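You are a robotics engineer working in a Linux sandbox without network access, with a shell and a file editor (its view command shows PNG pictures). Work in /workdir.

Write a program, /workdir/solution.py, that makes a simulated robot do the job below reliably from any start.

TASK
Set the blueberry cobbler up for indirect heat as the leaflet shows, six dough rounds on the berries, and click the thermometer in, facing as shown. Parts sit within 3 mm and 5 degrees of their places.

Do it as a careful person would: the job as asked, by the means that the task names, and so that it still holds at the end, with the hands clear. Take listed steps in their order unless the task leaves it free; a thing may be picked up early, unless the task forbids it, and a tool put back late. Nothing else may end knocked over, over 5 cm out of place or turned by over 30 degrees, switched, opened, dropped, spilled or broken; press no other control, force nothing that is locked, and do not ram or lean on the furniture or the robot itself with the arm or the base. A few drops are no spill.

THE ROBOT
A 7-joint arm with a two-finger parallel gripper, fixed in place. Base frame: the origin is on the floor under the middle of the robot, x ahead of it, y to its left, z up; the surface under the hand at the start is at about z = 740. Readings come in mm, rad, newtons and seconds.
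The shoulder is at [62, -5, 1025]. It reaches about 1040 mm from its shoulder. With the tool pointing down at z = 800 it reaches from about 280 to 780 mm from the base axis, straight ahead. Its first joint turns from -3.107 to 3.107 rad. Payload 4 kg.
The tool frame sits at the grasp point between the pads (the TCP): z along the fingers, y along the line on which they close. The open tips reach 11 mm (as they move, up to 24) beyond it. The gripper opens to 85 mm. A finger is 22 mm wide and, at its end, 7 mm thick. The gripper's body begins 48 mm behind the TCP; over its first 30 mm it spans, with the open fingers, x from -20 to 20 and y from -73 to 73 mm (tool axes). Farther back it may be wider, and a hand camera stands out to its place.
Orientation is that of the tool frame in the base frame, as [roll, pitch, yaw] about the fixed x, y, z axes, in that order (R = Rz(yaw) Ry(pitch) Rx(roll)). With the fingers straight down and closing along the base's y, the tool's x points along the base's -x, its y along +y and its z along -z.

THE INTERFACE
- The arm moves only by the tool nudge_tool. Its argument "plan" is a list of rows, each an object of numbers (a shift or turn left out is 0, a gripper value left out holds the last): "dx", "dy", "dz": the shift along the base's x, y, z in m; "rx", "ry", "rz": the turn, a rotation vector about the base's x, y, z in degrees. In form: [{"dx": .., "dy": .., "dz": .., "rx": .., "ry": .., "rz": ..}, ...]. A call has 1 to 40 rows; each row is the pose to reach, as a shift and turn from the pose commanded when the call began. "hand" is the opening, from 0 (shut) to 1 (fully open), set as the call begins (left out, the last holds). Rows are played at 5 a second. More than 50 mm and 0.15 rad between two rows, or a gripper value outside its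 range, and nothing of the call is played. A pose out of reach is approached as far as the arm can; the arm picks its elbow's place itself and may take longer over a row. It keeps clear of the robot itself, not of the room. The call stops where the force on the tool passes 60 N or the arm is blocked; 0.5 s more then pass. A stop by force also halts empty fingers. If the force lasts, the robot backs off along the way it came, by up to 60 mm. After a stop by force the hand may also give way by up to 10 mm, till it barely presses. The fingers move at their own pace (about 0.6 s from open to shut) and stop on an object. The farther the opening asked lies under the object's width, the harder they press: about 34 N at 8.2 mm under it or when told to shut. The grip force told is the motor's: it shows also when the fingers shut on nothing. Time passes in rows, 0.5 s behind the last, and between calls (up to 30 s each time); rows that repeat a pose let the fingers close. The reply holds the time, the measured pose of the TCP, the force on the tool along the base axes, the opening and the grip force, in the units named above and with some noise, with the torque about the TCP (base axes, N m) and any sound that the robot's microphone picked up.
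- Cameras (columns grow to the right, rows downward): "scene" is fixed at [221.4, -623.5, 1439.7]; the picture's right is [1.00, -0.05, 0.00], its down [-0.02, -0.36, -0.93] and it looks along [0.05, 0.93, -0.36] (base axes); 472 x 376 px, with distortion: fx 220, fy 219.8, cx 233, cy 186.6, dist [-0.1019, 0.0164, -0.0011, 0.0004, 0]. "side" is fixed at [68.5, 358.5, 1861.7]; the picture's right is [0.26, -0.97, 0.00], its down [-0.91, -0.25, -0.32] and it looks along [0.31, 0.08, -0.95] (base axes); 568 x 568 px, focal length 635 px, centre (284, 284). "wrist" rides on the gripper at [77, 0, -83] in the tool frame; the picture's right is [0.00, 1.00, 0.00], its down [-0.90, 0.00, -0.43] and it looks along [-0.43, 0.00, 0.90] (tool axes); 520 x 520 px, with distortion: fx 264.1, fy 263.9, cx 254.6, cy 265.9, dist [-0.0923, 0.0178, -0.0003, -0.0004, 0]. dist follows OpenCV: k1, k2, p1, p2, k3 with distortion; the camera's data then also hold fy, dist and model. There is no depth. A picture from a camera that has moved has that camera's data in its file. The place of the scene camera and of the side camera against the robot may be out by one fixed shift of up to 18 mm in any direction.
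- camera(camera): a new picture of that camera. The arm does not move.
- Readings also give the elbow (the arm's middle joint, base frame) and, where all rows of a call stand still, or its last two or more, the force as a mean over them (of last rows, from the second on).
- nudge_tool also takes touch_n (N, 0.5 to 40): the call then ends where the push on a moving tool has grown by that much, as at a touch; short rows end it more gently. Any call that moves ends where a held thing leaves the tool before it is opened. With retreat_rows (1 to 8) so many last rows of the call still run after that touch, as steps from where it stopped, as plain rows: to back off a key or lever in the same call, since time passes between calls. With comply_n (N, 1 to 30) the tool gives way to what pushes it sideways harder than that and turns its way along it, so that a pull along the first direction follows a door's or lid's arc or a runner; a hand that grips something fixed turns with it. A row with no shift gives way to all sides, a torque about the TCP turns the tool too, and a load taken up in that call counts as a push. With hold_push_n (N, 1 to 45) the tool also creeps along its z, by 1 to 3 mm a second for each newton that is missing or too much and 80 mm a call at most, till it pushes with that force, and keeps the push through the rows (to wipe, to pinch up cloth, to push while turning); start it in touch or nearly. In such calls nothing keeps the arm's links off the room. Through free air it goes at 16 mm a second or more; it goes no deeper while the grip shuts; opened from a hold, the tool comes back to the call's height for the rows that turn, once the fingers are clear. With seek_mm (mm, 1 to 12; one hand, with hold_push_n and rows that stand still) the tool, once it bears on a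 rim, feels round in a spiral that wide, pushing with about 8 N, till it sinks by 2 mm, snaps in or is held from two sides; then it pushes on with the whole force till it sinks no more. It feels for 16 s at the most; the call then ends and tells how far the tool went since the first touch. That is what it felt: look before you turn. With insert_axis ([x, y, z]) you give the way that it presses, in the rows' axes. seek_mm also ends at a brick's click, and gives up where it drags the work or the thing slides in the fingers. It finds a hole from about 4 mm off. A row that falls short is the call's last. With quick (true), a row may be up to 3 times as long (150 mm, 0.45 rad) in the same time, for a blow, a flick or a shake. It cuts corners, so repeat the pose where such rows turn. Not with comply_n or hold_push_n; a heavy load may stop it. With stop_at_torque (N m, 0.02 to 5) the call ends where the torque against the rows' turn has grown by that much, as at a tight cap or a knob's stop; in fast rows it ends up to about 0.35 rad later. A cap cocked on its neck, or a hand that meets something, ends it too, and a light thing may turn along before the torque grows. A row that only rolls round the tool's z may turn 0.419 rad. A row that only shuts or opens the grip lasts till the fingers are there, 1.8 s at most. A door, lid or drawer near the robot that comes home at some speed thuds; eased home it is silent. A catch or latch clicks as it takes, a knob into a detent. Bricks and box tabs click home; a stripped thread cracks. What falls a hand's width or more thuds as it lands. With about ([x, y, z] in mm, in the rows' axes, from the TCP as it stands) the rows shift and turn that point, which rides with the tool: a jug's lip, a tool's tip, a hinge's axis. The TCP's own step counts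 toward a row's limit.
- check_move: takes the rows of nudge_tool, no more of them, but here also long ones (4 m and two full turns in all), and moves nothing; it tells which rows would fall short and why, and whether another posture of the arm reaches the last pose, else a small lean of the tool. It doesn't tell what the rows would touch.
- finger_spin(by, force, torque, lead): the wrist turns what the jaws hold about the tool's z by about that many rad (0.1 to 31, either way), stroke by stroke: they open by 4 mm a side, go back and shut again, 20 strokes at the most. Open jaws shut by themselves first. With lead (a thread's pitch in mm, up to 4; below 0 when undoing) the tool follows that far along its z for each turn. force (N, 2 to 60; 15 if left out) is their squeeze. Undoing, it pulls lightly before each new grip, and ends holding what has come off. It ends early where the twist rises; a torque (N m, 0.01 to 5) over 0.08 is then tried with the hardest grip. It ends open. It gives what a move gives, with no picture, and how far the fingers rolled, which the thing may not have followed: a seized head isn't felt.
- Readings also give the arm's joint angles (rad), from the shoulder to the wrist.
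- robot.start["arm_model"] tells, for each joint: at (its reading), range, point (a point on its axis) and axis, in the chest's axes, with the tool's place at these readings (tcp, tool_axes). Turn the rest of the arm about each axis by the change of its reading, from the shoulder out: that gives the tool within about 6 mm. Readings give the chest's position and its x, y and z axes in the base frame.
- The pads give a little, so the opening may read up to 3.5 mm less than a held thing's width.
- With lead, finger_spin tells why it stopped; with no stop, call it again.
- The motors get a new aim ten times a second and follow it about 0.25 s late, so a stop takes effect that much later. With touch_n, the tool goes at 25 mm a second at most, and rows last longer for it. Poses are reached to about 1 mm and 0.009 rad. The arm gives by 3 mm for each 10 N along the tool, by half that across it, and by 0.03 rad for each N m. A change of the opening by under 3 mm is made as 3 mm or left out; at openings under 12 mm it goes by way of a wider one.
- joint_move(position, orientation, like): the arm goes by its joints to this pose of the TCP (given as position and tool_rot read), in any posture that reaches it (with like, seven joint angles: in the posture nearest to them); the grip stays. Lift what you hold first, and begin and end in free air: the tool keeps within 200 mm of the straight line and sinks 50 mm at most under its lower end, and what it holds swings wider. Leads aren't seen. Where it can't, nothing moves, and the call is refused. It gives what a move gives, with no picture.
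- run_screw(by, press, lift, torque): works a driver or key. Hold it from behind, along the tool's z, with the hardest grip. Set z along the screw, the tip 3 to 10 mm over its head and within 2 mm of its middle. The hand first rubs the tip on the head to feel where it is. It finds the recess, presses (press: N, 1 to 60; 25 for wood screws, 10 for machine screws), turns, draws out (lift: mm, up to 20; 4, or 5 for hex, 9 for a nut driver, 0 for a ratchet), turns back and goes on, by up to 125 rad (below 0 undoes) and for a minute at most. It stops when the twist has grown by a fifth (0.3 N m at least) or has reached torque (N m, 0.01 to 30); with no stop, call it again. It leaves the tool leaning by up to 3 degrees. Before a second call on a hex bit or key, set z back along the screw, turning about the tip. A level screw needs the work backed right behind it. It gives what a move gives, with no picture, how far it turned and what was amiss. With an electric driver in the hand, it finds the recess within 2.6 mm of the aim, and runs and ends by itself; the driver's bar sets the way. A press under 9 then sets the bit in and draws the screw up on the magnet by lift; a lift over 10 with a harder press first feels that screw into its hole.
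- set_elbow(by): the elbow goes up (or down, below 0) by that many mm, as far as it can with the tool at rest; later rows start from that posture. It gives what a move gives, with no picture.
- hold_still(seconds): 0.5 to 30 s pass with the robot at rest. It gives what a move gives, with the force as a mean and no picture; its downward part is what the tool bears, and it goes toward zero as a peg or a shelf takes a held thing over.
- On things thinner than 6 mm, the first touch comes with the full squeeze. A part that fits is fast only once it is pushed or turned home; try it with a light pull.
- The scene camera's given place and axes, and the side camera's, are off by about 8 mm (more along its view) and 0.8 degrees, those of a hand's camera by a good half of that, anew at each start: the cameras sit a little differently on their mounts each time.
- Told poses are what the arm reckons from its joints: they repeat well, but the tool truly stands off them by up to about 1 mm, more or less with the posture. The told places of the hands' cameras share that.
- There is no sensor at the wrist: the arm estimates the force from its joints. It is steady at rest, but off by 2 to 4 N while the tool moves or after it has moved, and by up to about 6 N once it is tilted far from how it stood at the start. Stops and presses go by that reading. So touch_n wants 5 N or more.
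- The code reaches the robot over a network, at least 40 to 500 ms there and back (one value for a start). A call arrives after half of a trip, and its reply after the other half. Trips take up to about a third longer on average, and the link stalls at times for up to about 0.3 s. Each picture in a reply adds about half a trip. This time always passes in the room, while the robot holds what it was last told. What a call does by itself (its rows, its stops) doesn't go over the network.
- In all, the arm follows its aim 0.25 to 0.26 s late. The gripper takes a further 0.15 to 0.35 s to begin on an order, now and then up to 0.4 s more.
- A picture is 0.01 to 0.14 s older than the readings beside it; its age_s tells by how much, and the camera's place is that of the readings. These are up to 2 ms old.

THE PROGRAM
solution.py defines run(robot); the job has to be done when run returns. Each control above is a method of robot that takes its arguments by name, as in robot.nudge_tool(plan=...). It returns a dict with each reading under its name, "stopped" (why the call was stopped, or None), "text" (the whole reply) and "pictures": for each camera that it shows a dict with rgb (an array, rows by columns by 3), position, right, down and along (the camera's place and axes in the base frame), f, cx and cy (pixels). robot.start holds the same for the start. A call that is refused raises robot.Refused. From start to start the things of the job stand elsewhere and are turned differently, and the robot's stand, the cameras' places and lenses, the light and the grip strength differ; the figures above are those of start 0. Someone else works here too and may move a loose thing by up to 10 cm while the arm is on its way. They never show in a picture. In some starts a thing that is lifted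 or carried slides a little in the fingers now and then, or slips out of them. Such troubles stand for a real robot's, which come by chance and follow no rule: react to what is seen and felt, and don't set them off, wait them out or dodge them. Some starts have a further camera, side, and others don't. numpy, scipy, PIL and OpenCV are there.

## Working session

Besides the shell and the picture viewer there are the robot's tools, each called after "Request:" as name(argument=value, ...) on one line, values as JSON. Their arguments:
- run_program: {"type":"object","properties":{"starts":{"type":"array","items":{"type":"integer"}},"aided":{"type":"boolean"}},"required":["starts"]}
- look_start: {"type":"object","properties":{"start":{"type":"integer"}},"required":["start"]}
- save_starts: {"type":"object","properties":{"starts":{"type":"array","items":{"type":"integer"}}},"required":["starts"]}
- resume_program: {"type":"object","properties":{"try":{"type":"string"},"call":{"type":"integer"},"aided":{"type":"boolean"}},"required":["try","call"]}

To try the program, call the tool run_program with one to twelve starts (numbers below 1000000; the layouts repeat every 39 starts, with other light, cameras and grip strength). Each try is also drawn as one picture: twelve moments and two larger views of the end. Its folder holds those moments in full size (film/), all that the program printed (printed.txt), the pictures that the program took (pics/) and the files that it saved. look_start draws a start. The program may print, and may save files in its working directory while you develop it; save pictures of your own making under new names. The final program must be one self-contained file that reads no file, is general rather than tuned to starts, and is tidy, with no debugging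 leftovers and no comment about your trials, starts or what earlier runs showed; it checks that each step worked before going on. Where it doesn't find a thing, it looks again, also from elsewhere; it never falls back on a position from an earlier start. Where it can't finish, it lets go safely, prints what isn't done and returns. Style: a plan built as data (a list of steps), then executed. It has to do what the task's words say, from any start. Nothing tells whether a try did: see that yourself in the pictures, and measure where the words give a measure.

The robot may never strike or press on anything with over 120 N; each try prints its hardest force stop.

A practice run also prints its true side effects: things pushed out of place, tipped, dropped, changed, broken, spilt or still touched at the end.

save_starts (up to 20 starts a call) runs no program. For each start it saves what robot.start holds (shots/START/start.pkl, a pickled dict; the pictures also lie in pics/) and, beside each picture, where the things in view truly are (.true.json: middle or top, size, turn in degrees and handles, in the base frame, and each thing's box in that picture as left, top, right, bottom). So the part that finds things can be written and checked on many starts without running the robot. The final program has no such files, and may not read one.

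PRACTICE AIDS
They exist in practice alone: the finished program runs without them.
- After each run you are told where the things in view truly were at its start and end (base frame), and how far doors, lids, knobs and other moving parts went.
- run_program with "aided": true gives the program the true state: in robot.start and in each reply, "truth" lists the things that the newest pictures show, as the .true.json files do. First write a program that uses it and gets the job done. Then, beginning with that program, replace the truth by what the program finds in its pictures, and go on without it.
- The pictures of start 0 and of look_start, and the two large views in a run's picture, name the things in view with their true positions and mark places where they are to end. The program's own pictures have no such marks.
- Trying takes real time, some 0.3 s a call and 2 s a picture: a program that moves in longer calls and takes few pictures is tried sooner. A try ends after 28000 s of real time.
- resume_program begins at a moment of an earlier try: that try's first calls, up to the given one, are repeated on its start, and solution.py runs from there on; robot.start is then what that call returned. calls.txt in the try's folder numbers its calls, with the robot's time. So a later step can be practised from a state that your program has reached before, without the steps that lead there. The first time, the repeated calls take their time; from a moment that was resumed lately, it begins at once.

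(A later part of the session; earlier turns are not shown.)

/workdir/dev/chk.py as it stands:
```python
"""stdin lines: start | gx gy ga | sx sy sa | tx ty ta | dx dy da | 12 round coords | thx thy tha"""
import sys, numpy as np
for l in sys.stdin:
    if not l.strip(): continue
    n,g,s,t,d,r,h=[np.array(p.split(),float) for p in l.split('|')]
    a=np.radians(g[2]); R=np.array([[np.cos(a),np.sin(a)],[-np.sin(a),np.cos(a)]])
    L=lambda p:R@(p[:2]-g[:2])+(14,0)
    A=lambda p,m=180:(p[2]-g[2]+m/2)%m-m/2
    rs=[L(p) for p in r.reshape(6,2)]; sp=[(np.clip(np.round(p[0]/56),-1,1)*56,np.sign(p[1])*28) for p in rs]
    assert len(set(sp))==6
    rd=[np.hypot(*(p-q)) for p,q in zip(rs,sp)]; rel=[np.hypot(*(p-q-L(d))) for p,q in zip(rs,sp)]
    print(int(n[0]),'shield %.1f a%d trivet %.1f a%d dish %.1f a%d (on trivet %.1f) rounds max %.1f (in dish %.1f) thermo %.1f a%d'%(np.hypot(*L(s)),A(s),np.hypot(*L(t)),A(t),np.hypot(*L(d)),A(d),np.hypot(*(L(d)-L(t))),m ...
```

Request:
run_program(starts=[129,130,131,132,133,134,135,136,137,138], aided=false)

```text
start 129: the program ran to its end; ended at 566 s after 294 calls; force stops 0; side effects: none; picture: runs/054_start129/film.png
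truly, at the start (base frame, mm): iron baking grate middle [497.0, 362.0, 757.0], turned -93.0 degrees; heat shield middle [489.0, 725.0, 750.0], turned 13.0 degrees; wire trivet middle [599.0, -5.0, 755.0], turned -89.0 degrees; blueberry dish middle [296.0, 110.0, 766.0], turned -94.0 degrees; dough round middle [256.0, 481.0, 758.0], turned -90.0 degrees; dough round middle [256.0, 405.0, 758.0], turned -67.0 degrees; dough round middle [253.0, 300.0, 758.0], turned 45.0 degrees; dough round middle [338.0, 484.0, 758.0], turned -49.0 degrees; dough round middle [265.0, 560.0, 750.0], turned 74.0 degrees; dough round middle [335.0, 309.0, 758.0], turned 136.0 degrees; grate thermometer middle [262.0, 744.0, 748.0], turned 151.0 degrees; floured board middle [293.0, 405.0, 744.0], turned -90.0 degrees; wooden block middle [275.0, 635.0, 751.0], turned -90.0 degrees
truly, at the end (base frame, mm): iron baking grate middle [497.0, 362.0, 757.0], turned -93.0 degrees; heat shield middle [498.0, 377.0, 767.0], turned 87.0 degrees; wire trivet middle [498.0, 378.0, 776.0], turned -93.0 degrees; blueberry dish middle [498.0, 378.0, 817.0], turned 87.0 degrees; dough round middle [529.0, 432.0, 835.0], turned -116.0 degrees; dough round middle [525.0, 376.0, 835.0], turned -121.0 degrees; dough round middle [473.0, 435.0, 835.0], turned 72.0 degrees; dough round middle [470.0, 379.0, 835.0], turned -97.0 degrees; dough round middle [523.0, 320.0, 835.0], turned 41.0 degrees; dough round middle [467.0, 324.0, 835.0], turned 171.0 degrees; grate thermometer middle [412.0, 236.0, 798.0], turned -94.0 degrees; floured board middle [293.0, 405.0, 744.0], turned -90.0 degrees; leaflet middle [720.0, 385.0, 873.0], turned -92.0 degrees; wooden block middle [275.0, 635.0, 751.0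], turned -90.0 degrees
Trouble with the heat shield on the grate: the heat shield isn't where it was.
Done.

start 130: the program ran to its end; ended at 611 s after 312 calls; force stops 0; side effects: none; picture: runs/054_start130/film.png
truly, at the start (base frame, mm): iron baking grate middle [539.0, -450.0, 757.0], turned 177.0 degrees; heat shield middle [845.0, -406.0, 750.0], turned 99.0 degrees; wire trivet middle [148.0, -507.0, 755.0], turned -112.0 degrees; blueberry dish middle [201.0, -260.0, 766.0], turned 178.0 degrees; dough round middle [646.0, -198.0, 758.0], turned -60.0 degrees; dough round middle [626.0, -276.0, 758.0], turned 67.0 degrees; dough round middle [542.0, -170.0, 756.0], turned 73.0 degrees; dough round middle [378.0, -268.0, 750.0], turned 96.0 degrees; dough round middle [716.0, -199.0, 750.0], turned -81.0 degrees; dough round middle [555.0, -279.0, 758.0], turned -157.0 degrees; grate thermometer middle [876.0, -224.0, 748.0], turned -117.0 degrees; floured board middle [555.0, -243.0, 744.0], turned -180.0 degrees
truly, at the end (base frame, mm): iron baking grate middle [539.0, -450.0, 757.0], turned 177.0 degrees; heat shield middle [554.0, -449.0, 767.0], turned 177.0 degrees; wire trivet middle [554.0, -451.0, 776.0], turned 177.0 degrees; blueberry dish middle [554.0, -449.0, 817.0], turned -3.0 degrees; dough round middle [609.0, -480.0, 835.0], turned -84.0 degrees; dough round middle [500.0, -419.0, 835.0], turned 87.0 degrees; dough round middle [556.0, -423.0, 835.0], turned 39.0 degrees; dough round middle [610.0, -424.0, 835.0], turned 95.0 degrees; dough round middle [498.0, -474.0, 835.0], turned -114.0 degrees; dough round middle [553.0, -477.0, 835.0], turned 149.0 degrees; grate thermometer middle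 [411.0, -366.0, 798.0], turned 178.0 degrees; floured board middle [555.0, -243.0, 744.0], turned 180.0 degrees; leaflet middle [524.0, -711.0, 873.0], turned -176.0 degrees; wooden block middle [785.0, -225.0, 751.0], turned -180.0 degrees
Done.

start 131: the program ran to its end; ended at 573 s after 293 calls; force stops 0; side effects: none; picture: runs/054_start131/film.png
truly, at the start (base frame, mm): iron baking grate middle [357.0, -444.0, 757.0], turned 177.0 degrees; heat shield middle [692.0, -422.0, 750.0], turned -73.0 degrees; wire trivet middle [19.0, -502.0, 755.0], turned -71.0 degrees; blueberry dish middle [85.0, -257.0, 766.0], turned 179.0 degrees; dough round middle [517.0, -166.0, 755.0], turned 103.0 degrees; dough round middle [378.0, -184.0, 758.0], turned -75.0 degrees; dough round middle [310.0, -188.0, 758.0], turned 91.0 degrees; dough round middle [525.0, -258.0, 757.0], turned -102.0 degrees; dough round middle [405.0, -280.0, 758.0], turned -88.0 degrees; dough round middle [278.0, -264.0, 755.0], turned 63.0 degrees; grate thermometer middle [773.0, -206.0, 748.0], turned -56.0 degrees; floured board middle [405.0, -243.0, 744.0], turned 180.0 degrees; leaflet middle [370.0, -708.0, 873.0], turned -176.0 degrees
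truly, at the end (base frame, mm): iron baking grate middle [357.0, -444.0, 757.0], turned 177.0 degrees; heat shield middle [371.0, -445.0, 767.0], turned -3.0 degrees; wire trivet middle [372.0, -445.0, 776.0], turned -3.0 degrees; blueberry dish middle [372.0, -445.0, 817.0], turned 177.0 degrees; dough round middle [373.0, -417.0, 835.0], turned 22.0 degrees; dough round middle [315.0, -470.0, 835.0], turned -100.0 degrees; dough round middle [427.0, -476.0, 835.0], turned 81.0 degrees; dough round middle [430.0, -420.0, 835.0], turned -134.0 degrees; dough round middle [318.0, -414.0, 835.0], turned -54.0 degrees; dough round middle [370.0, -473.0, 835.0], turned 8.0 degrees; grate thermometer middle [231.0, -359.0, 798.0], turned 177.0 degrees; floured board middle [405.0, -243.0, 744.0], turned 180.0 degrees; leaflet middle [370.0, -708.0, 873.0], turned -176.0 degrees; wooden block middle [692.0, -227.0, 751.0], turned -173.0 degrees
Done.

start 132: the program ran to its end; ended at 743 s after 341 calls; force stops 0; side effects: none; picture: runs/054_start132/film.png
truly, at the start (base frame, mm): iron baking grate middle [452.0, -446.0, 757.0], turned -178.0 degrees; heat shield middle [723.0, -450.0, 750.0], turned -95.0 degrees; wire trivet middle [43.0, -476.0, 755.0], turned -18.0 degrees; blueberry dish middle [130.0, -229.0, 766.0], turned 179.0 degrees; dough round middle [514.0, -202.0, 758.0], turned -178.0 degrees; dough round middle [408.0, -192.0, 758.0], turned -56.0 degrees; dough round middle [306.0, -181.0, 754.0], turned 155.0 degrees; dough round middle [517.0, -287.0, 758.0], turned -178.0 degrees; dough round middle [440.0, -279.0, 758.0], turned -86.0 degrees; dough round middle [321.0, -281.0, 757.0], turned -49.0 degrees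; grate thermometer middle [608.0, -242.0, 748.0], turned 155.0 degrees; gas valve middle [-150.0, -435.0, 764.0], turned -146.0 degrees; gas valve middle [-150.0, -365.0, 764.0], turned -163.0 degrees
truly, at the end (base frame, mm): iron baking grate middle [452.0, -446.0, 757.0], turned -178.0 degrees; heat shield middle [467.0, -446.0, 767.0], turned -178.0 degrees; wire trivet middle [468.0, -447.0, 776.0], turned 2.0 degrees; blueberry dish middle [468.0, -447.0, 817.0], turned 2.0 degrees; dough round middle [469.0, -475.0, 835.0], turned 132.0 degrees; dough round middle [411.0, -421.0, 835.0], turned -151.0 degrees; dough round middle [467.0, -418.0, 835.0], turned 113.0 degrees; dough round middle [525.0, -472.0, 835.0], turned 86.0 degrees; dough round middle [413.0, -477.0, 835.0], turned -99.0 degrees; dough round middle [523.0, -416.0, 835.0], turned -54.0 degrees; grate thermometer middle [319.0, -373.0, 798.0], turned -177.0 degrees; floured board middle [440.0, -242.0, 744.0], turned -178.0 degrees; leaflet middle [495.0, -688.0, 873.0], turned 180.0 degrees; wooden block middle [685.0, -225.0, 751.0], turned -180.0 degrees
Done.

start 133: the program ran to its end; ended at 652 s after 301 calls; force stops 0; side effects: none; picture: runs/054_start133/film.png
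truly, at the start (base frame, mm): iron baking grate middle [709.0, -54.0, 757.0], turned -135.0 degrees; heat shield middle [933.0, 139.0, 750.0], turned -136.0 degrees; wire trivet middle [488.0, -369.0, 755.0], turned -95.0 degrees; blueberry dish middle [368.0, -149.0, 766.0], turned -126.0 degrees; dough round middle [647.0, 287.0, 750.0], turned -62.0 degrees; dough round middle [572.0, 149.0, 758.0], turned 51.0 degrees; dough round middle [526.0, 77.0, 758.0], turned -91.0 degrees; dough round middle [707.0, 179.0, 755.0], turned -134.0 degrees; dough round middle [632.0, 76.0, 758.0], turned -45.0 degrees; dough round middle [548.0, -16.0, 756.0], turned -125.0 degrees; grate thermometer middle [844.0, 354.0, 748.0], turned -126.0 degrees; floured board middle [607.0, 102.0, 744.0], turned -137.0 degrees
truly, at the end (base frame, mm): iron baking grate middle [709.0, -54.0, 757.0], turned -135.0 degrees; heat shield middle [720.0, -43.0, 767.0], turned -135.0 degrees; wire trivet middle [720.0, -44.0, 776.0], turned -136.0 degrees; blueberry dish middle [719.0, -44.0, 817.0], turned 45.0 degrees; dough round middle [740.0, -65.0, 835.0], turned -121.0 degrees; dough round middle [661.0, -63.0, 835.0], turned 29.0 degrees; dough round middle [740.0, 14.0, 835.0], turned -100.0 degrees; dough round middle [700.0, -26.0, 835.0], turned 174.0 degrees; dough round middle [779.0, -25.0, 835.0], turned -53.0 degrees; dough round middle [699.0, -104.0, 835.0], turned -102.0 degrees; grate thermometer middle [562.0, -90.0, 798.0], turned -135.0 degrees; floured board middle [607.0, 103.0, 744.0], turned -137.0 degrees; leaflet middle [934.0, -194.0, 873.0], turned -138.0 degrees; wooden block middle [750.0, 290.0, 751.0], turned -135.0 degrees
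Trouble with the trivet in the shield: the trivet isn't where it was.
Done.

start 134: the program ran to its end; ended at 554 s after 279 calls; force stops 0; side effects: none; picture: runs/054_start134/film.png
truly, at the start (base frame, mm): iron baking grate middle [452.0, -440.0, 757.0], turned 176.0 degrees; heat shield middle [726.0, -448.0, 750.0], turned 77.0 degrees; wire trivet middle [70.0, -608.0, 755.0], turned -161.0 degrees; blueberry dish middle [138.0, -270.0, 766.0], turned -174.0 degrees; dough round middle [528.0, -215.0, 758.0], turned 177.0 degrees; dough round middle [433.0, -188.0, 758.0], turned -85.0 degrees; dough round middle [341.0, -180.0, 758.0], turned -100.0 degrees; dough round middle [524.0, -289.0, 758.0], turned -114.0 degrees; dough round middle [414.0, -275.0, 758.0], turned -100.0 degrees; dough round middle [340.0, -291.0, 758.0], turned 16.0 degrees; grate thermometer middle [590.0, -191.0, 752.0], turned -77.0 degrees; floured board middle [450.0, -247.0, 744.0], turned 177.0 degrees; wooden block middle [685.0, -225.0, 751.0], turned -180.0 degrees
truly, at the end (base frame, mm): iron baking grate middle [452.0, -440.0, 757.0], turned 176.0 degrees; heat shield middle [467.0, -441.0, 767.0], turned -4.0 degrees; wire trivet middle [467.0, -441.0, 776.0], turned 176.0 degrees; blueberry dish middle [468.0, -442.0, 817.0], turned -4.0 degrees; dough round middle [410.0, -466.0, 835.0], turned 127.0 degrees; dough round middle [525.0, -417.0, 835.0], turned -105.0 degrees; dough round middle [469.0, -413.0, 835.0], turned -171.0 degrees; dough round middle [465.0, -469.0, 835.0], turned -155.0 degrees; dough round middle [413.0, -409.0, 835.0], turned -74.0 degrees; dough round middle [521.0, -473.0, 835.0], turned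 -63.0 degrees; grate thermometer middle [327.0, -353.0, 798.0], turned 176.0 degrees; floured board middle [450.0, -247.0, 744.0], turned 177.0 degrees; wooden block middle [685.0, -225.0, 751.0], turned -180.0 degrees; leaflet middle [483.0, -699.0, 873.0], turned 179.0 degrees
Done.

start 135: the program ran to its end; ended at 630 s after 321 calls; force stops 0; side effects: none; picture: runs/054_start135/film.png
truly, at the start (base frame, mm): iron baking grate middle [540.0, 480.0, 757.0], turned -88.0 degrees; heat shield middle [528.0, 781.0, 750.0], turned -176.0 degrees; wire trivet middle [561.0, 186.0, 755.0], turned 180.0 degrees; blueberry dish middle [348.0, 174.0, 766.0], turned -85.0 degrees; dough round middle [271.0, 595.0, 756.0], turned -93.0 degrees; dough round middle [274.0, 460.0, 757.0], turned -145.0 degrees; dough round middle [274.0, 364.0, 750.0], turned -62.0 degrees; dough round middle [347.0, 837.0, 750.0], turned 62.0 degrees; dough round middle [392.0, 583.0, 758.0], turned -58.0 degrees; dough round middle [391.0, 418.0, 758.0], turned -70.0 degrees; grate thermometer middle [350.0, 675.0, 748.0], turned 66.0 degrees; gas valve middle [465.0, -100.0, 764.0], turned -73.0 degrees; gas valve middle [395.0, -100.0, 764.0], turned -90.0 degrees; gas valve middle [535.0, -100.0, 764.0], turned -56.0 degrees; sealing washer middle [465.0, -185.0, 762.0], turned -90.0 degrees; sealing washer middle [407.0, -185.0, 762.0], turned -90.0 degrees
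truly, at the end (base frame, mm): iron baking grate middle [540.0, 480.0, 757.0], turned -88.0 degrees; heat shield middle [540.0, 495.0, 767.0], turned 92.0 degrees; wire trivet middle [539.0, 495.0, 776.0], turned 92.0 degrees; blueberry dish middle [540.0, 494.0, 817.0], turned 92.0 degrees; dough round middle [511.0, 494.0, 835.0], turned -118.0 degrees; dough round middle [509.0, 549.0, 835.0], turned 178.0 degrees; dough round middle [513.0, 438.0, 835.0], turned -31.0 degrees; dough round middle [566.0, 496.0, 835.0], turned 3.0 degrees; dough round middle [570.0, 439.0, 835.0], turned -64.0 degrees; dough round middle [566.0, 552.0, 835.0], turned -76.0 degrees; grate thermometer middle [466.0, 347.0, 798.0], turned -88.0 degrees; floured board middle [343.0, 505.0, 744.0], turned -90.0 degrees; leaflet middle [800.0, 499.0, 873.0], turned -91.0 degrees; wooden block middle [325.0, 735.0, 751.0], turned -90.0 degrees
Done.

start 136: the program ran to its end; ended at 600 s after 316 calls; force stops 0; side effects: none; picture: runs/054_start136/film.png
truly, at the start (base frame, mm): iron baking grate middle [579.0, 496.0, 757.0], turned -93.0 degrees; heat shield middle [557.0, 781.0, 750.0], turned 17.0 degrees; wire trivet middle [679.0, 86.0, 755.0], turned -178.0 degrees; blueberry dish middle [394.0, 175.0, 766.0], turned -94.0 degrees; dough round middle [345.0, 608.0, 757.0], turned -53.0 degrees; dough round middle [344.0, 489.0, 758.0], turned -67.0 degrees; dough round middle [342.0, 349.0, 750.0], turned 81.0 degrees; dough round middle [418.0, 565.0, 758.0], turned -21.0 degrees; dough round middle [418.0, 489.0, 758.0], turned 2.0 degrees; dough round middle [586.0, 253.0, 750.0], turned -32.0 degrees; grate thermometer middle [337.0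, 696.0, 748.0], turned 5.0 degrees; floured board middle [381.0, 489.0, 744.0], turned -90.0 degrees
truly, at the end (base frame, mm): iron baking grate middle [579.0, 496.0, 757.0], turned -93.0 degrees; heat shield middle [580.0, 510.0, 767.0], turned 87.0 degrees; wire trivet middle [579.0, 510.0, 776.0], turned -94.0 degrees; blueberry dish middle [580.0, 510.0, 817.0], turned 87.0 degrees; dough round middle [609.0, 508.0, 835.0], turned -100.0 degrees; dough round middle [604.0, 452.0, 835.0], turned -82.0 degrees; dough round middle [552.0, 511.0, 835.0], turned 166.0 degrees; dough round middle [548.0, 456.0, 835.0], turned 7.0 degrees; dough round middle [610.0, 565.0, 835.0], turned 44.0 degrees; dough round middle [555.0, 567.0, 835.0], turned -13.0 degrees; grate thermometer middle [494.0, 370.0, 798.0], turned -93.0 degrees; floured board middle [381.0, 489.0, 744.0], turned -90.0 degrees; wooden block middle [375.0, 735.0, 751.0], turned -90.0 degrees; leaflet middle [828.0, 578.0, 873.0], turned -87.0 degrees
Done.

start 137: the program ran to its end; ended at 536 s after 285 calls; force stops 0; side effects: none; picture: runs/054_start137/film.png
truly, at the start (base frame, mm): iron baking grate middle [640.0, 135.0, 757.0], turned -92.0 degrees; heat shield middle [659.0, 434.0, 750.0], turned -80.0 degrees; wire trivet middle [721.0, -280.0, 755.0], turned -87.0 degrees; blueberry dish middle [442.0, -196.0, 766.0], turned -89.0 degrees; dough round middle [395.0, 301.0, 756.0], turned 126.0 degrees; dough round middle [490.0, 92.0, 758.0], turned 67.0 degrees; dough round middle [461.0, -16.0, 750.0], turned 58.0 degrees; dough round middle [403.0, 479.0, 750.0], turned 31.0 degrees; dough round middle [487.0, 257.0, 758.0], turned -64.0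 degrees; dough round middle [672.0, -91.0, 750.0], turned -92.0 degrees; grate thermometer middle [485.0, 524.0, 748.0], turned -83.0 degrees; floured board middle [447.0, 173.0, 744.0], turned -95.0 degrees
truly, at the end (base frame, mm): iron baking grate middle [640.0, 135.0, 757.0], turned -92.0 degrees; heat shield middle [640.0, 149.0, 767.0], turned -93.0 degrees; wire trivet middle [641.0, 148.0, 776.0], turned -93.0 degrees; blueberry dish middle [640.0, 149.0, 817.0], turned 87.0 degrees; dough round middle [666.0, 91.0, 835.0], turned 96.0 degrees; dough round middle [672.0, 203.0, 835.0], turned 86.0 degrees; dough round middle [614.0, 205.0, 835.0], turned 100.0 degrees; dough round middle [669.0, 147.0, 835.0], turned -16.0 degrees; dough round middle [610.0, 92.0, 835.0], turned -142.0 degrees; dough round middle [613.0, 149.0, 835.0], turned -96.0 degrees; grate thermometer middle [557.0, 7.0, 798.0], turned -92.0 degrees; floured board middle [447.0, 173.0, 744.0], turned -95.0 degrees; leaflet middle [892.0, 217.0, 873.0], turned -87.0 degrees; wooden block middle [425.0, 385.0, 751.0], turned -90.0 degrees
Done.

start 138: the program ran to its end; ended at 728 s after 334 calls; force stops 0; side effects: none; picture: runs/054_start138/film.png
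truly, at the start (base frame, mm): iron baking grate middle [732.0, -23.0, 757.0], turned -135.0 degrees; heat shield middle [973.0, 144.0, 750.0], turned -55.0 degrees; wire trivet middle [491.0, -272.0, 755.0], turned -140.0 degrees; blueberry dish middle [386.0, -136.0, 766.0], turned 48.0 degrees; dough round middle [664.0, 248.0, 756.0], turned 69.0 degrees; dough round middle [588.0, 151.0, 758.0], turned -112.0 degrees; dough round middle [485.0, 81.0, 756.0], turned 165.0 degrees; dough round middle [717.0, 167.0, 758.0], turned 48.0 degrees; dough round middle [640.0, 98.0, 758.0], turned -43.0 degrees; dough round middle [586.0, 45.0, 758.0], turned -20.0 degrees; grate thermometer middle [826.0, 371.0, 748.0], turned 114.0 degrees; floured board middle [614.0, 124.0, 744.0], turned -135.0 degrees; wooden block middle [750.0, 290.0, 751.0], turned -135.0 degrees
truly, at the end (base frame, mm): iron baking grate middle [732.0, -23.0, 757.0], turned -135.0 degrees; heat shield middle [742.0, -12.0, 767.0], turned -135.0 degrees; wire trivet middle [742.0, -12.0, 776.0], turned -135.0 degrees; blueberry dish middle [744.0, -12.0, 817.0], turned -135.0 degrees; dough round middle [763.0, 46.0, 835.0], turned 73.0 degrees; dough round middle [803.0, 8.0, 835.0], turned -126.0 degrees; dough round middle [723.0, 7.0, 835.0], turned -82.0 degrees; dough round middle [723.0, -72.0, 835.0], turned 33.0 degrees; dough round middle [763.0, -32.0, 835.0], turned -73.0 degrees; dough round middle [684.0, -32.0, 835.0], turned 16.0 degrees; grate thermometer middle [584.0, -59.0, 798.0], turned -135.0 degrees; floured board middle [614.0, 124.0, 744.0], turned -135.0 degrees; wooden block middle [750.0, 290.0, 751.0], turned -135.0 degrees; leaflet middle [812.0, -266.0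, 873.0], turned -138.0 degrees
Trouble with the back left dough round: the dough round isn't where it was.
Done.
```

```bash
cd /workdir && cmp solution.py dev/final_054.py && python3 dev/chk.py <<'EOF'
129 | 497 362 -93 | 498 377 87 | 498 378 -93 | 498 378 87 | 529 432 525 376 473 435 470 379 523 320 467 324 | 412 236 -94
130 | 539 -450 177 | 554 -449 177 | 554 -451 177 | 554 -449 -3 | 609 -480 500 -419 556 -423 610 -424 498 -474 553 -477 | 411 -366 178
131 | 357 -444 177 | 371 -445 -3 | 372 -445 -3 | 372 -445 177 | 373 -417 315 -470 427 -476 430 -420 318 -414 370 -473 | 231 -359 177
132 | 452 -446 -178 | 467 -446 -178 | 468 -447 2 | 468 -447 2 | 469 -475 411 -421 467 -418 525 -472 413 -477 523 -416 | 319 -373 -177
133 | 709 -54 -135 | 720 -43 -135 | 720 -44 -136 | 719 -44 45 | 740 -65 661 -63 740 14 700 -26 779 -25 699 -104 | 562 -90 -135
134 | 452 -440 176 | 467 -441 -4 | 467 -441 176 | 468 -442 -4 | 410 -466 525 -417 469 -413 465 -469 413 -409 521 -473 | 327 -353 176
135 | 540 480 -88 | 540 495 92 | 539 495 92 | 540 494 92 | 511 494 509 549 513 438 566 496 570 439 566 552 | 466 347 -88
136 | 579 496 -93 | 580 510 87 | 579 510 -94 | 580 510 87 | 609 508 604 452 552 511 548 456 610 565 555 567 | 494 370 -93
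137 | 640 135 -92 | 640 149 -93 | 641 148 -93 | 640 149 87 | 666 91 672 203 614 205 669 147 610 92 613 149 | 557 7 -92
138 | 732 -23 -135 | 742 -12 -135 | 742 -12 -135 | 744 -12 -135 | 763 46 803 8 723 7 723 -72 763 -32 684 -32 | 584 -59 -135
EOF
for s in 129 130 131 132 133 134 135 136 137 138; do echo "== $s"; cat runs/054_start$s/printed.txt | head -20; done; ls runs/054_start132
```

```text
129 shield 1.1 a0 trivet 2.0 a0 dish 2.0 a0 (on trivet 0.0) rounds max 2.5 (in dish 1.1) thermo 0.4 a-1
130 shield 2.0 a0 trivet 1.1 a0 dish 2.0 a0 (on trivet 2.0) rounds max 3.0 (in dish 2.0) thermo 1.9 a1
131 shield 0.3 a0 trivet 1.1 a0 dish 1.1 a0 (on trivet 0.0) rounds max 1.7 (in dish 0.6) thermo 0.4 a0
132 shield 1.1 a0 trivet 2.5 a0 dish 2.5 a0 (on trivet 0.0) rounds max 2.5 (in dish 1.1) thermo 0.4 a1
133 shield 1.6 a0 trivet 1.1 a-1 dish 0.1 a0 (on trivet 1.0) rounds max 1.9 (in dish 2.0) thermo 1.2 a0
134 shield 1.0 a0 trivet 1.0 a0 dish 2.3 a0 (on trivet 1.4) rounds max 2.1 (in dish 1.6) thermo 0.3 a0
135 shield 1.1 a0 trivet 1.1 a0 dish 0.5 a0 (on trivet 1.4) rounds max 1.8 (in dish 2.2) thermo 0.6 a0
136 shield 0.3 a0 trivet 0.7 a-1 dish 0.3 a0 (on trivet 1.0) rounds max 1.4 (in dish 1.2) thermo 0.4 a0
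137 shield 0.5 a-1 trivet 1.1 a-1 dish 0.5 a-1 (on trivet 1.4) rounds max 2.1 (in dish 2.3) thermo 0.6 a0
138 shield 1.1 a0 trivet 1.1 a0 dish 2.4 a0 (on trivet 2.0) rounds max 2.1 (in dish 1.6) thermo 1.3 a0
== 129
Trouble with the heat shield on the grate: the heat shield isn't where it was.
Done.
== 130
Done.
== 131
Done.
== 132
Done.
== 133
Trouble with the trivet in the shield: the trivet isn't where it was.
Done.
== 134
Done.
== 135
Done.
== 136
Done.
== 137
Done.
== 138
Trouble with the back left dough round: the dough round isn't where it was.
Done.
calls.txt
film
film.png
pics
printed.txt
solution.py
```

View /workdir/runs/054_start132/film.png

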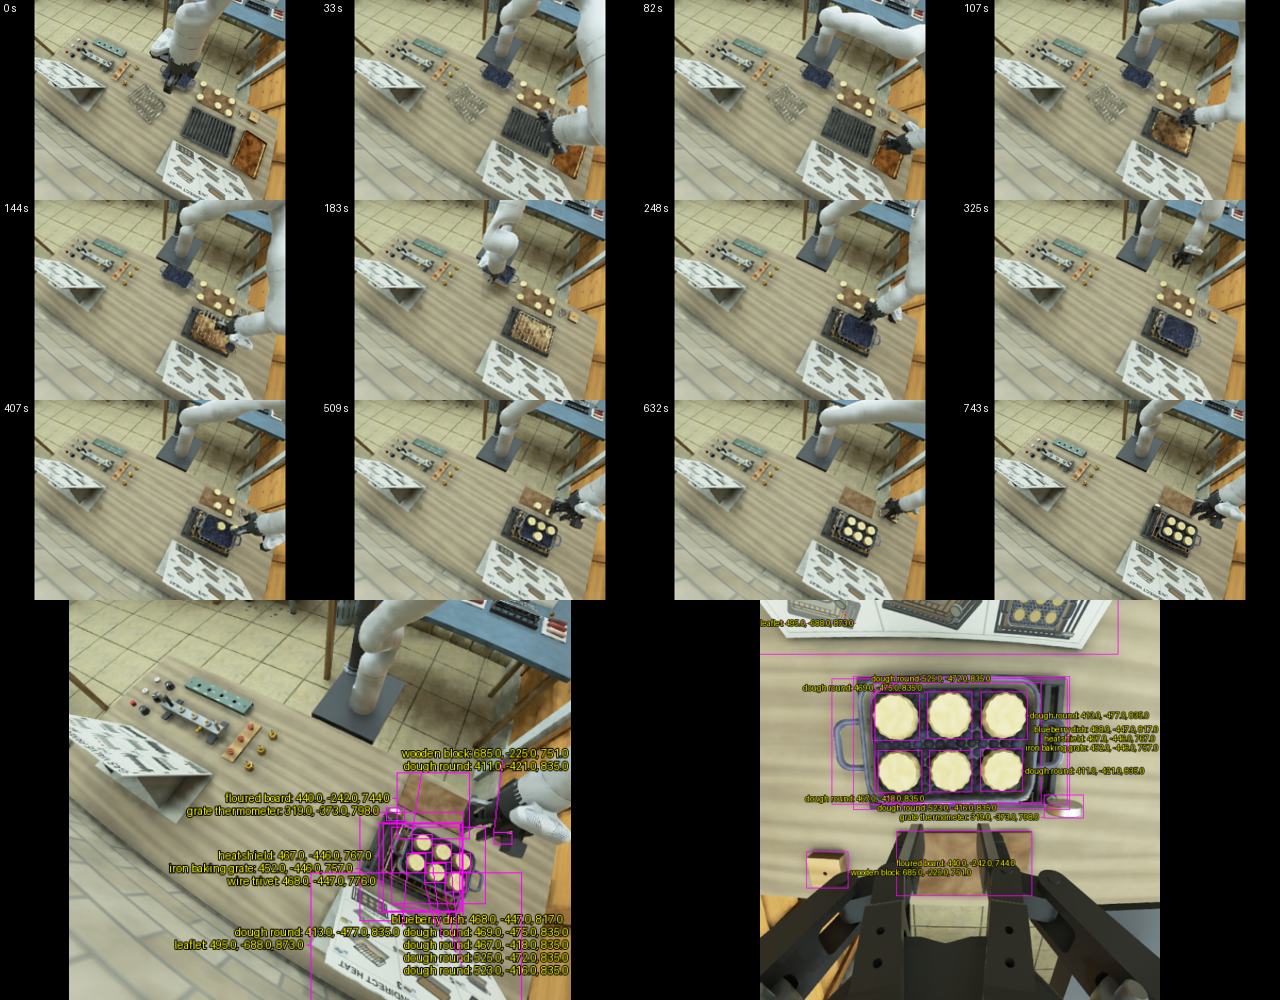

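```bash
cd /workdir && cat dev/t91.py; echo ------; cat dev/t89.py; echo ------; cat dev/t90.py; echo ------; for s in 129 130 131 132 133 134 135 136 137 138; do echo "$s clicks: $(grep -ci click runs/054_start$s/calls.txt)  thuds: $(grep -ci thud runs/054_start$s/calls.txt)"; done; head -5 runs/054_start129/calls.txt
```

```text
import pickle,glob,sys,os,json
log=lambda *a:None
exec(''.join(open(f).read() for f in sorted(glob.glob('/workdir/src/p[1-7]*.py'))))
dev_seek=dev_truth=dev_inspect=lambda *a:None
np.set_printoptions(precision=2,suppress=True,linewidth=200)
run='051_start117'
def pic_of(n):
    f=f'/workdir/runs/{run}/pics/{n:03d}_wrist.png'; j=json.load(open(f[:-4]+'.json')); j['rgb']=cv2.imread(f)[...,::-1]; return j
S=[Shot(pic_of(n),85.2,None) for n in (2,5,7,10,12,15,17,20,22)]
mount=find_mount(S)
f=open('/workdir/runs/052_start117/shots.pkl','rb')
for _ in range(15): d=pickle.load(f)
for m in (mount,d['mount']): print(place(m),rotation_between(np.eye(4),m))
for s in S: s.seat(mount)
g=fit_grate(GRATE,S[1:6],vec(545,508,740),60,LEVEL); print(place(g.pose),yaw(g.pose),g.support)
G=level(g.pose); G=G if abs(wrap(yaw(G)+91))<90 else G@turn('z',180)
class B(Bench):
    def __init__(s): s.table=G[2,3]
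b=B()
for n in (49,76,101,126,152,176,200):
    s=Shot(pic_of(n),55,mount); gr=fit(GRATE._replace(edges=GRATE.edges[:1]),[s],G,FLAT,5.)
    part=SHIELD_PART if n in (49,152) else TRIVET_PART
    t=b.sight(Thing(part),[s],G@shift(-14,0,part.levels[-1]))
    print(n,part.shape.name,round(gr.support,2),place(gr.pose),round(t.support,2),place(inverse(gr.pose)@t.pose)+(14,0,0),round(wrap(yaw(t.pose)-yaw(gr.pose)),2),round(tilt(t.pose),1))
for n in (225,249,273,296,350,379,409,433,458):
    s=Shot(pic_of(n),46,mount); gr=fit(GRATE._replace(edges=GRATE.edges[:1]),[s],G,FLAT,5.,[(G@shift(-14,0,51.2),(92,64,50))])
    t=b.sight(Thing(DISH_PART),[s],G@shift(-14,0,51.2))
    print(n,'dish',round(gr.support,2),place(gr.pose),round(t.support,2),place(inverse(gr.pose)@t.pose)+(14,0,0),round(wrap(yaw(t.pose)-yaw(gr.pose)),2),round(tilt(t.pose),1))
    for x in (0,-56,56):
        r=fit(ROUND,[s],G@shift(-14+x,-28,95.2),FLAT*NO_SPIN)
        if r.support>.5: print('     round',x,round(r.support,2),'by grate',place(inverse(gr.pose)@r.pose)[:2]-(x-14,-28),'by dish',place(inverse(t.pose)@r.pose)[:2]-(x,-28),place(r.pose))
------
"""t89 RUN FROM TO [size] -> sheet of a run's wrist pictures, with tool places"""
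exec(open('/workdir/dev/lib.py').read())
import json
run,a,b=sys.argv[1],int(sys.argv[2]),int(sys.argv[3]); z=int(sys.argv[4]) if len(sys.argv)>4 else 320
def pic_of(f):
    j=json.load(open(f[:-4]+'.json')); j['rgb']=cv2.imread(f)[...,::-1]; return j
ims=[]
for f in sorted(glob.glob(f'/workdir/runs/{run}/pics/*_wrist.png')):
    n=int(os.path.basename(f).split('_')[0])
    if a<=n<=b:
        s=Shot(pic_of(f),85,None); print(n,place(s.tool).round(1),'tilt',round(180-tilt(s.tool)),'yaw',round(heading(s.tool[:3,1])))
        im=cv2.resize(s.rgb.astype('u1'),(z,z),interpolation=cv2.INTER_AREA); cv2.putText(im,str(n),(3,14),0,.5,(255,0,255),1); ims.append(im)
sheet(ims,min(len(ims),1300//z))
------
exec(open('/workdir/dev/lib.py').read())
import json
run=sys.argv[1]
def pic_of(f):
    j=json.load(open(f[:-4]+'.json')); j['rgb']=cv2.imread(f)[...,::-1]; return j
for f in sorted(glob.glob(f'/workdir/runs/{run}/pics/*_wrist.png')):
    n=int(os.path.basename(f).split('_')[0])
    s=Shot(pic_of(f),85,None); print(n,place(s.tool).round(0).astype(int),round(180-tilt(s.tool)),round(heading(s.tool[:3,1])),end=' | ')
------
129 clicks: 0  thuds: 0
130 clicks: 0  thuds: 0
131 clicks: 0  thuds: 0
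132 clicks: 0  thuds: 0
133 clicks: 0  thuds: 0
134 clicks: 0  thuds: 0
135 clicks: 0  thuds: 0
136 clicks: 0  thuds: 0
137 clicks: 0  thuds: 0
138 clicks: 0  thuds: 0
1 6.5 s joint_move
2 6.6 s camera
3 13.5 s joint_move
4 13.6 s camera
5 16.6 s joint_move
```

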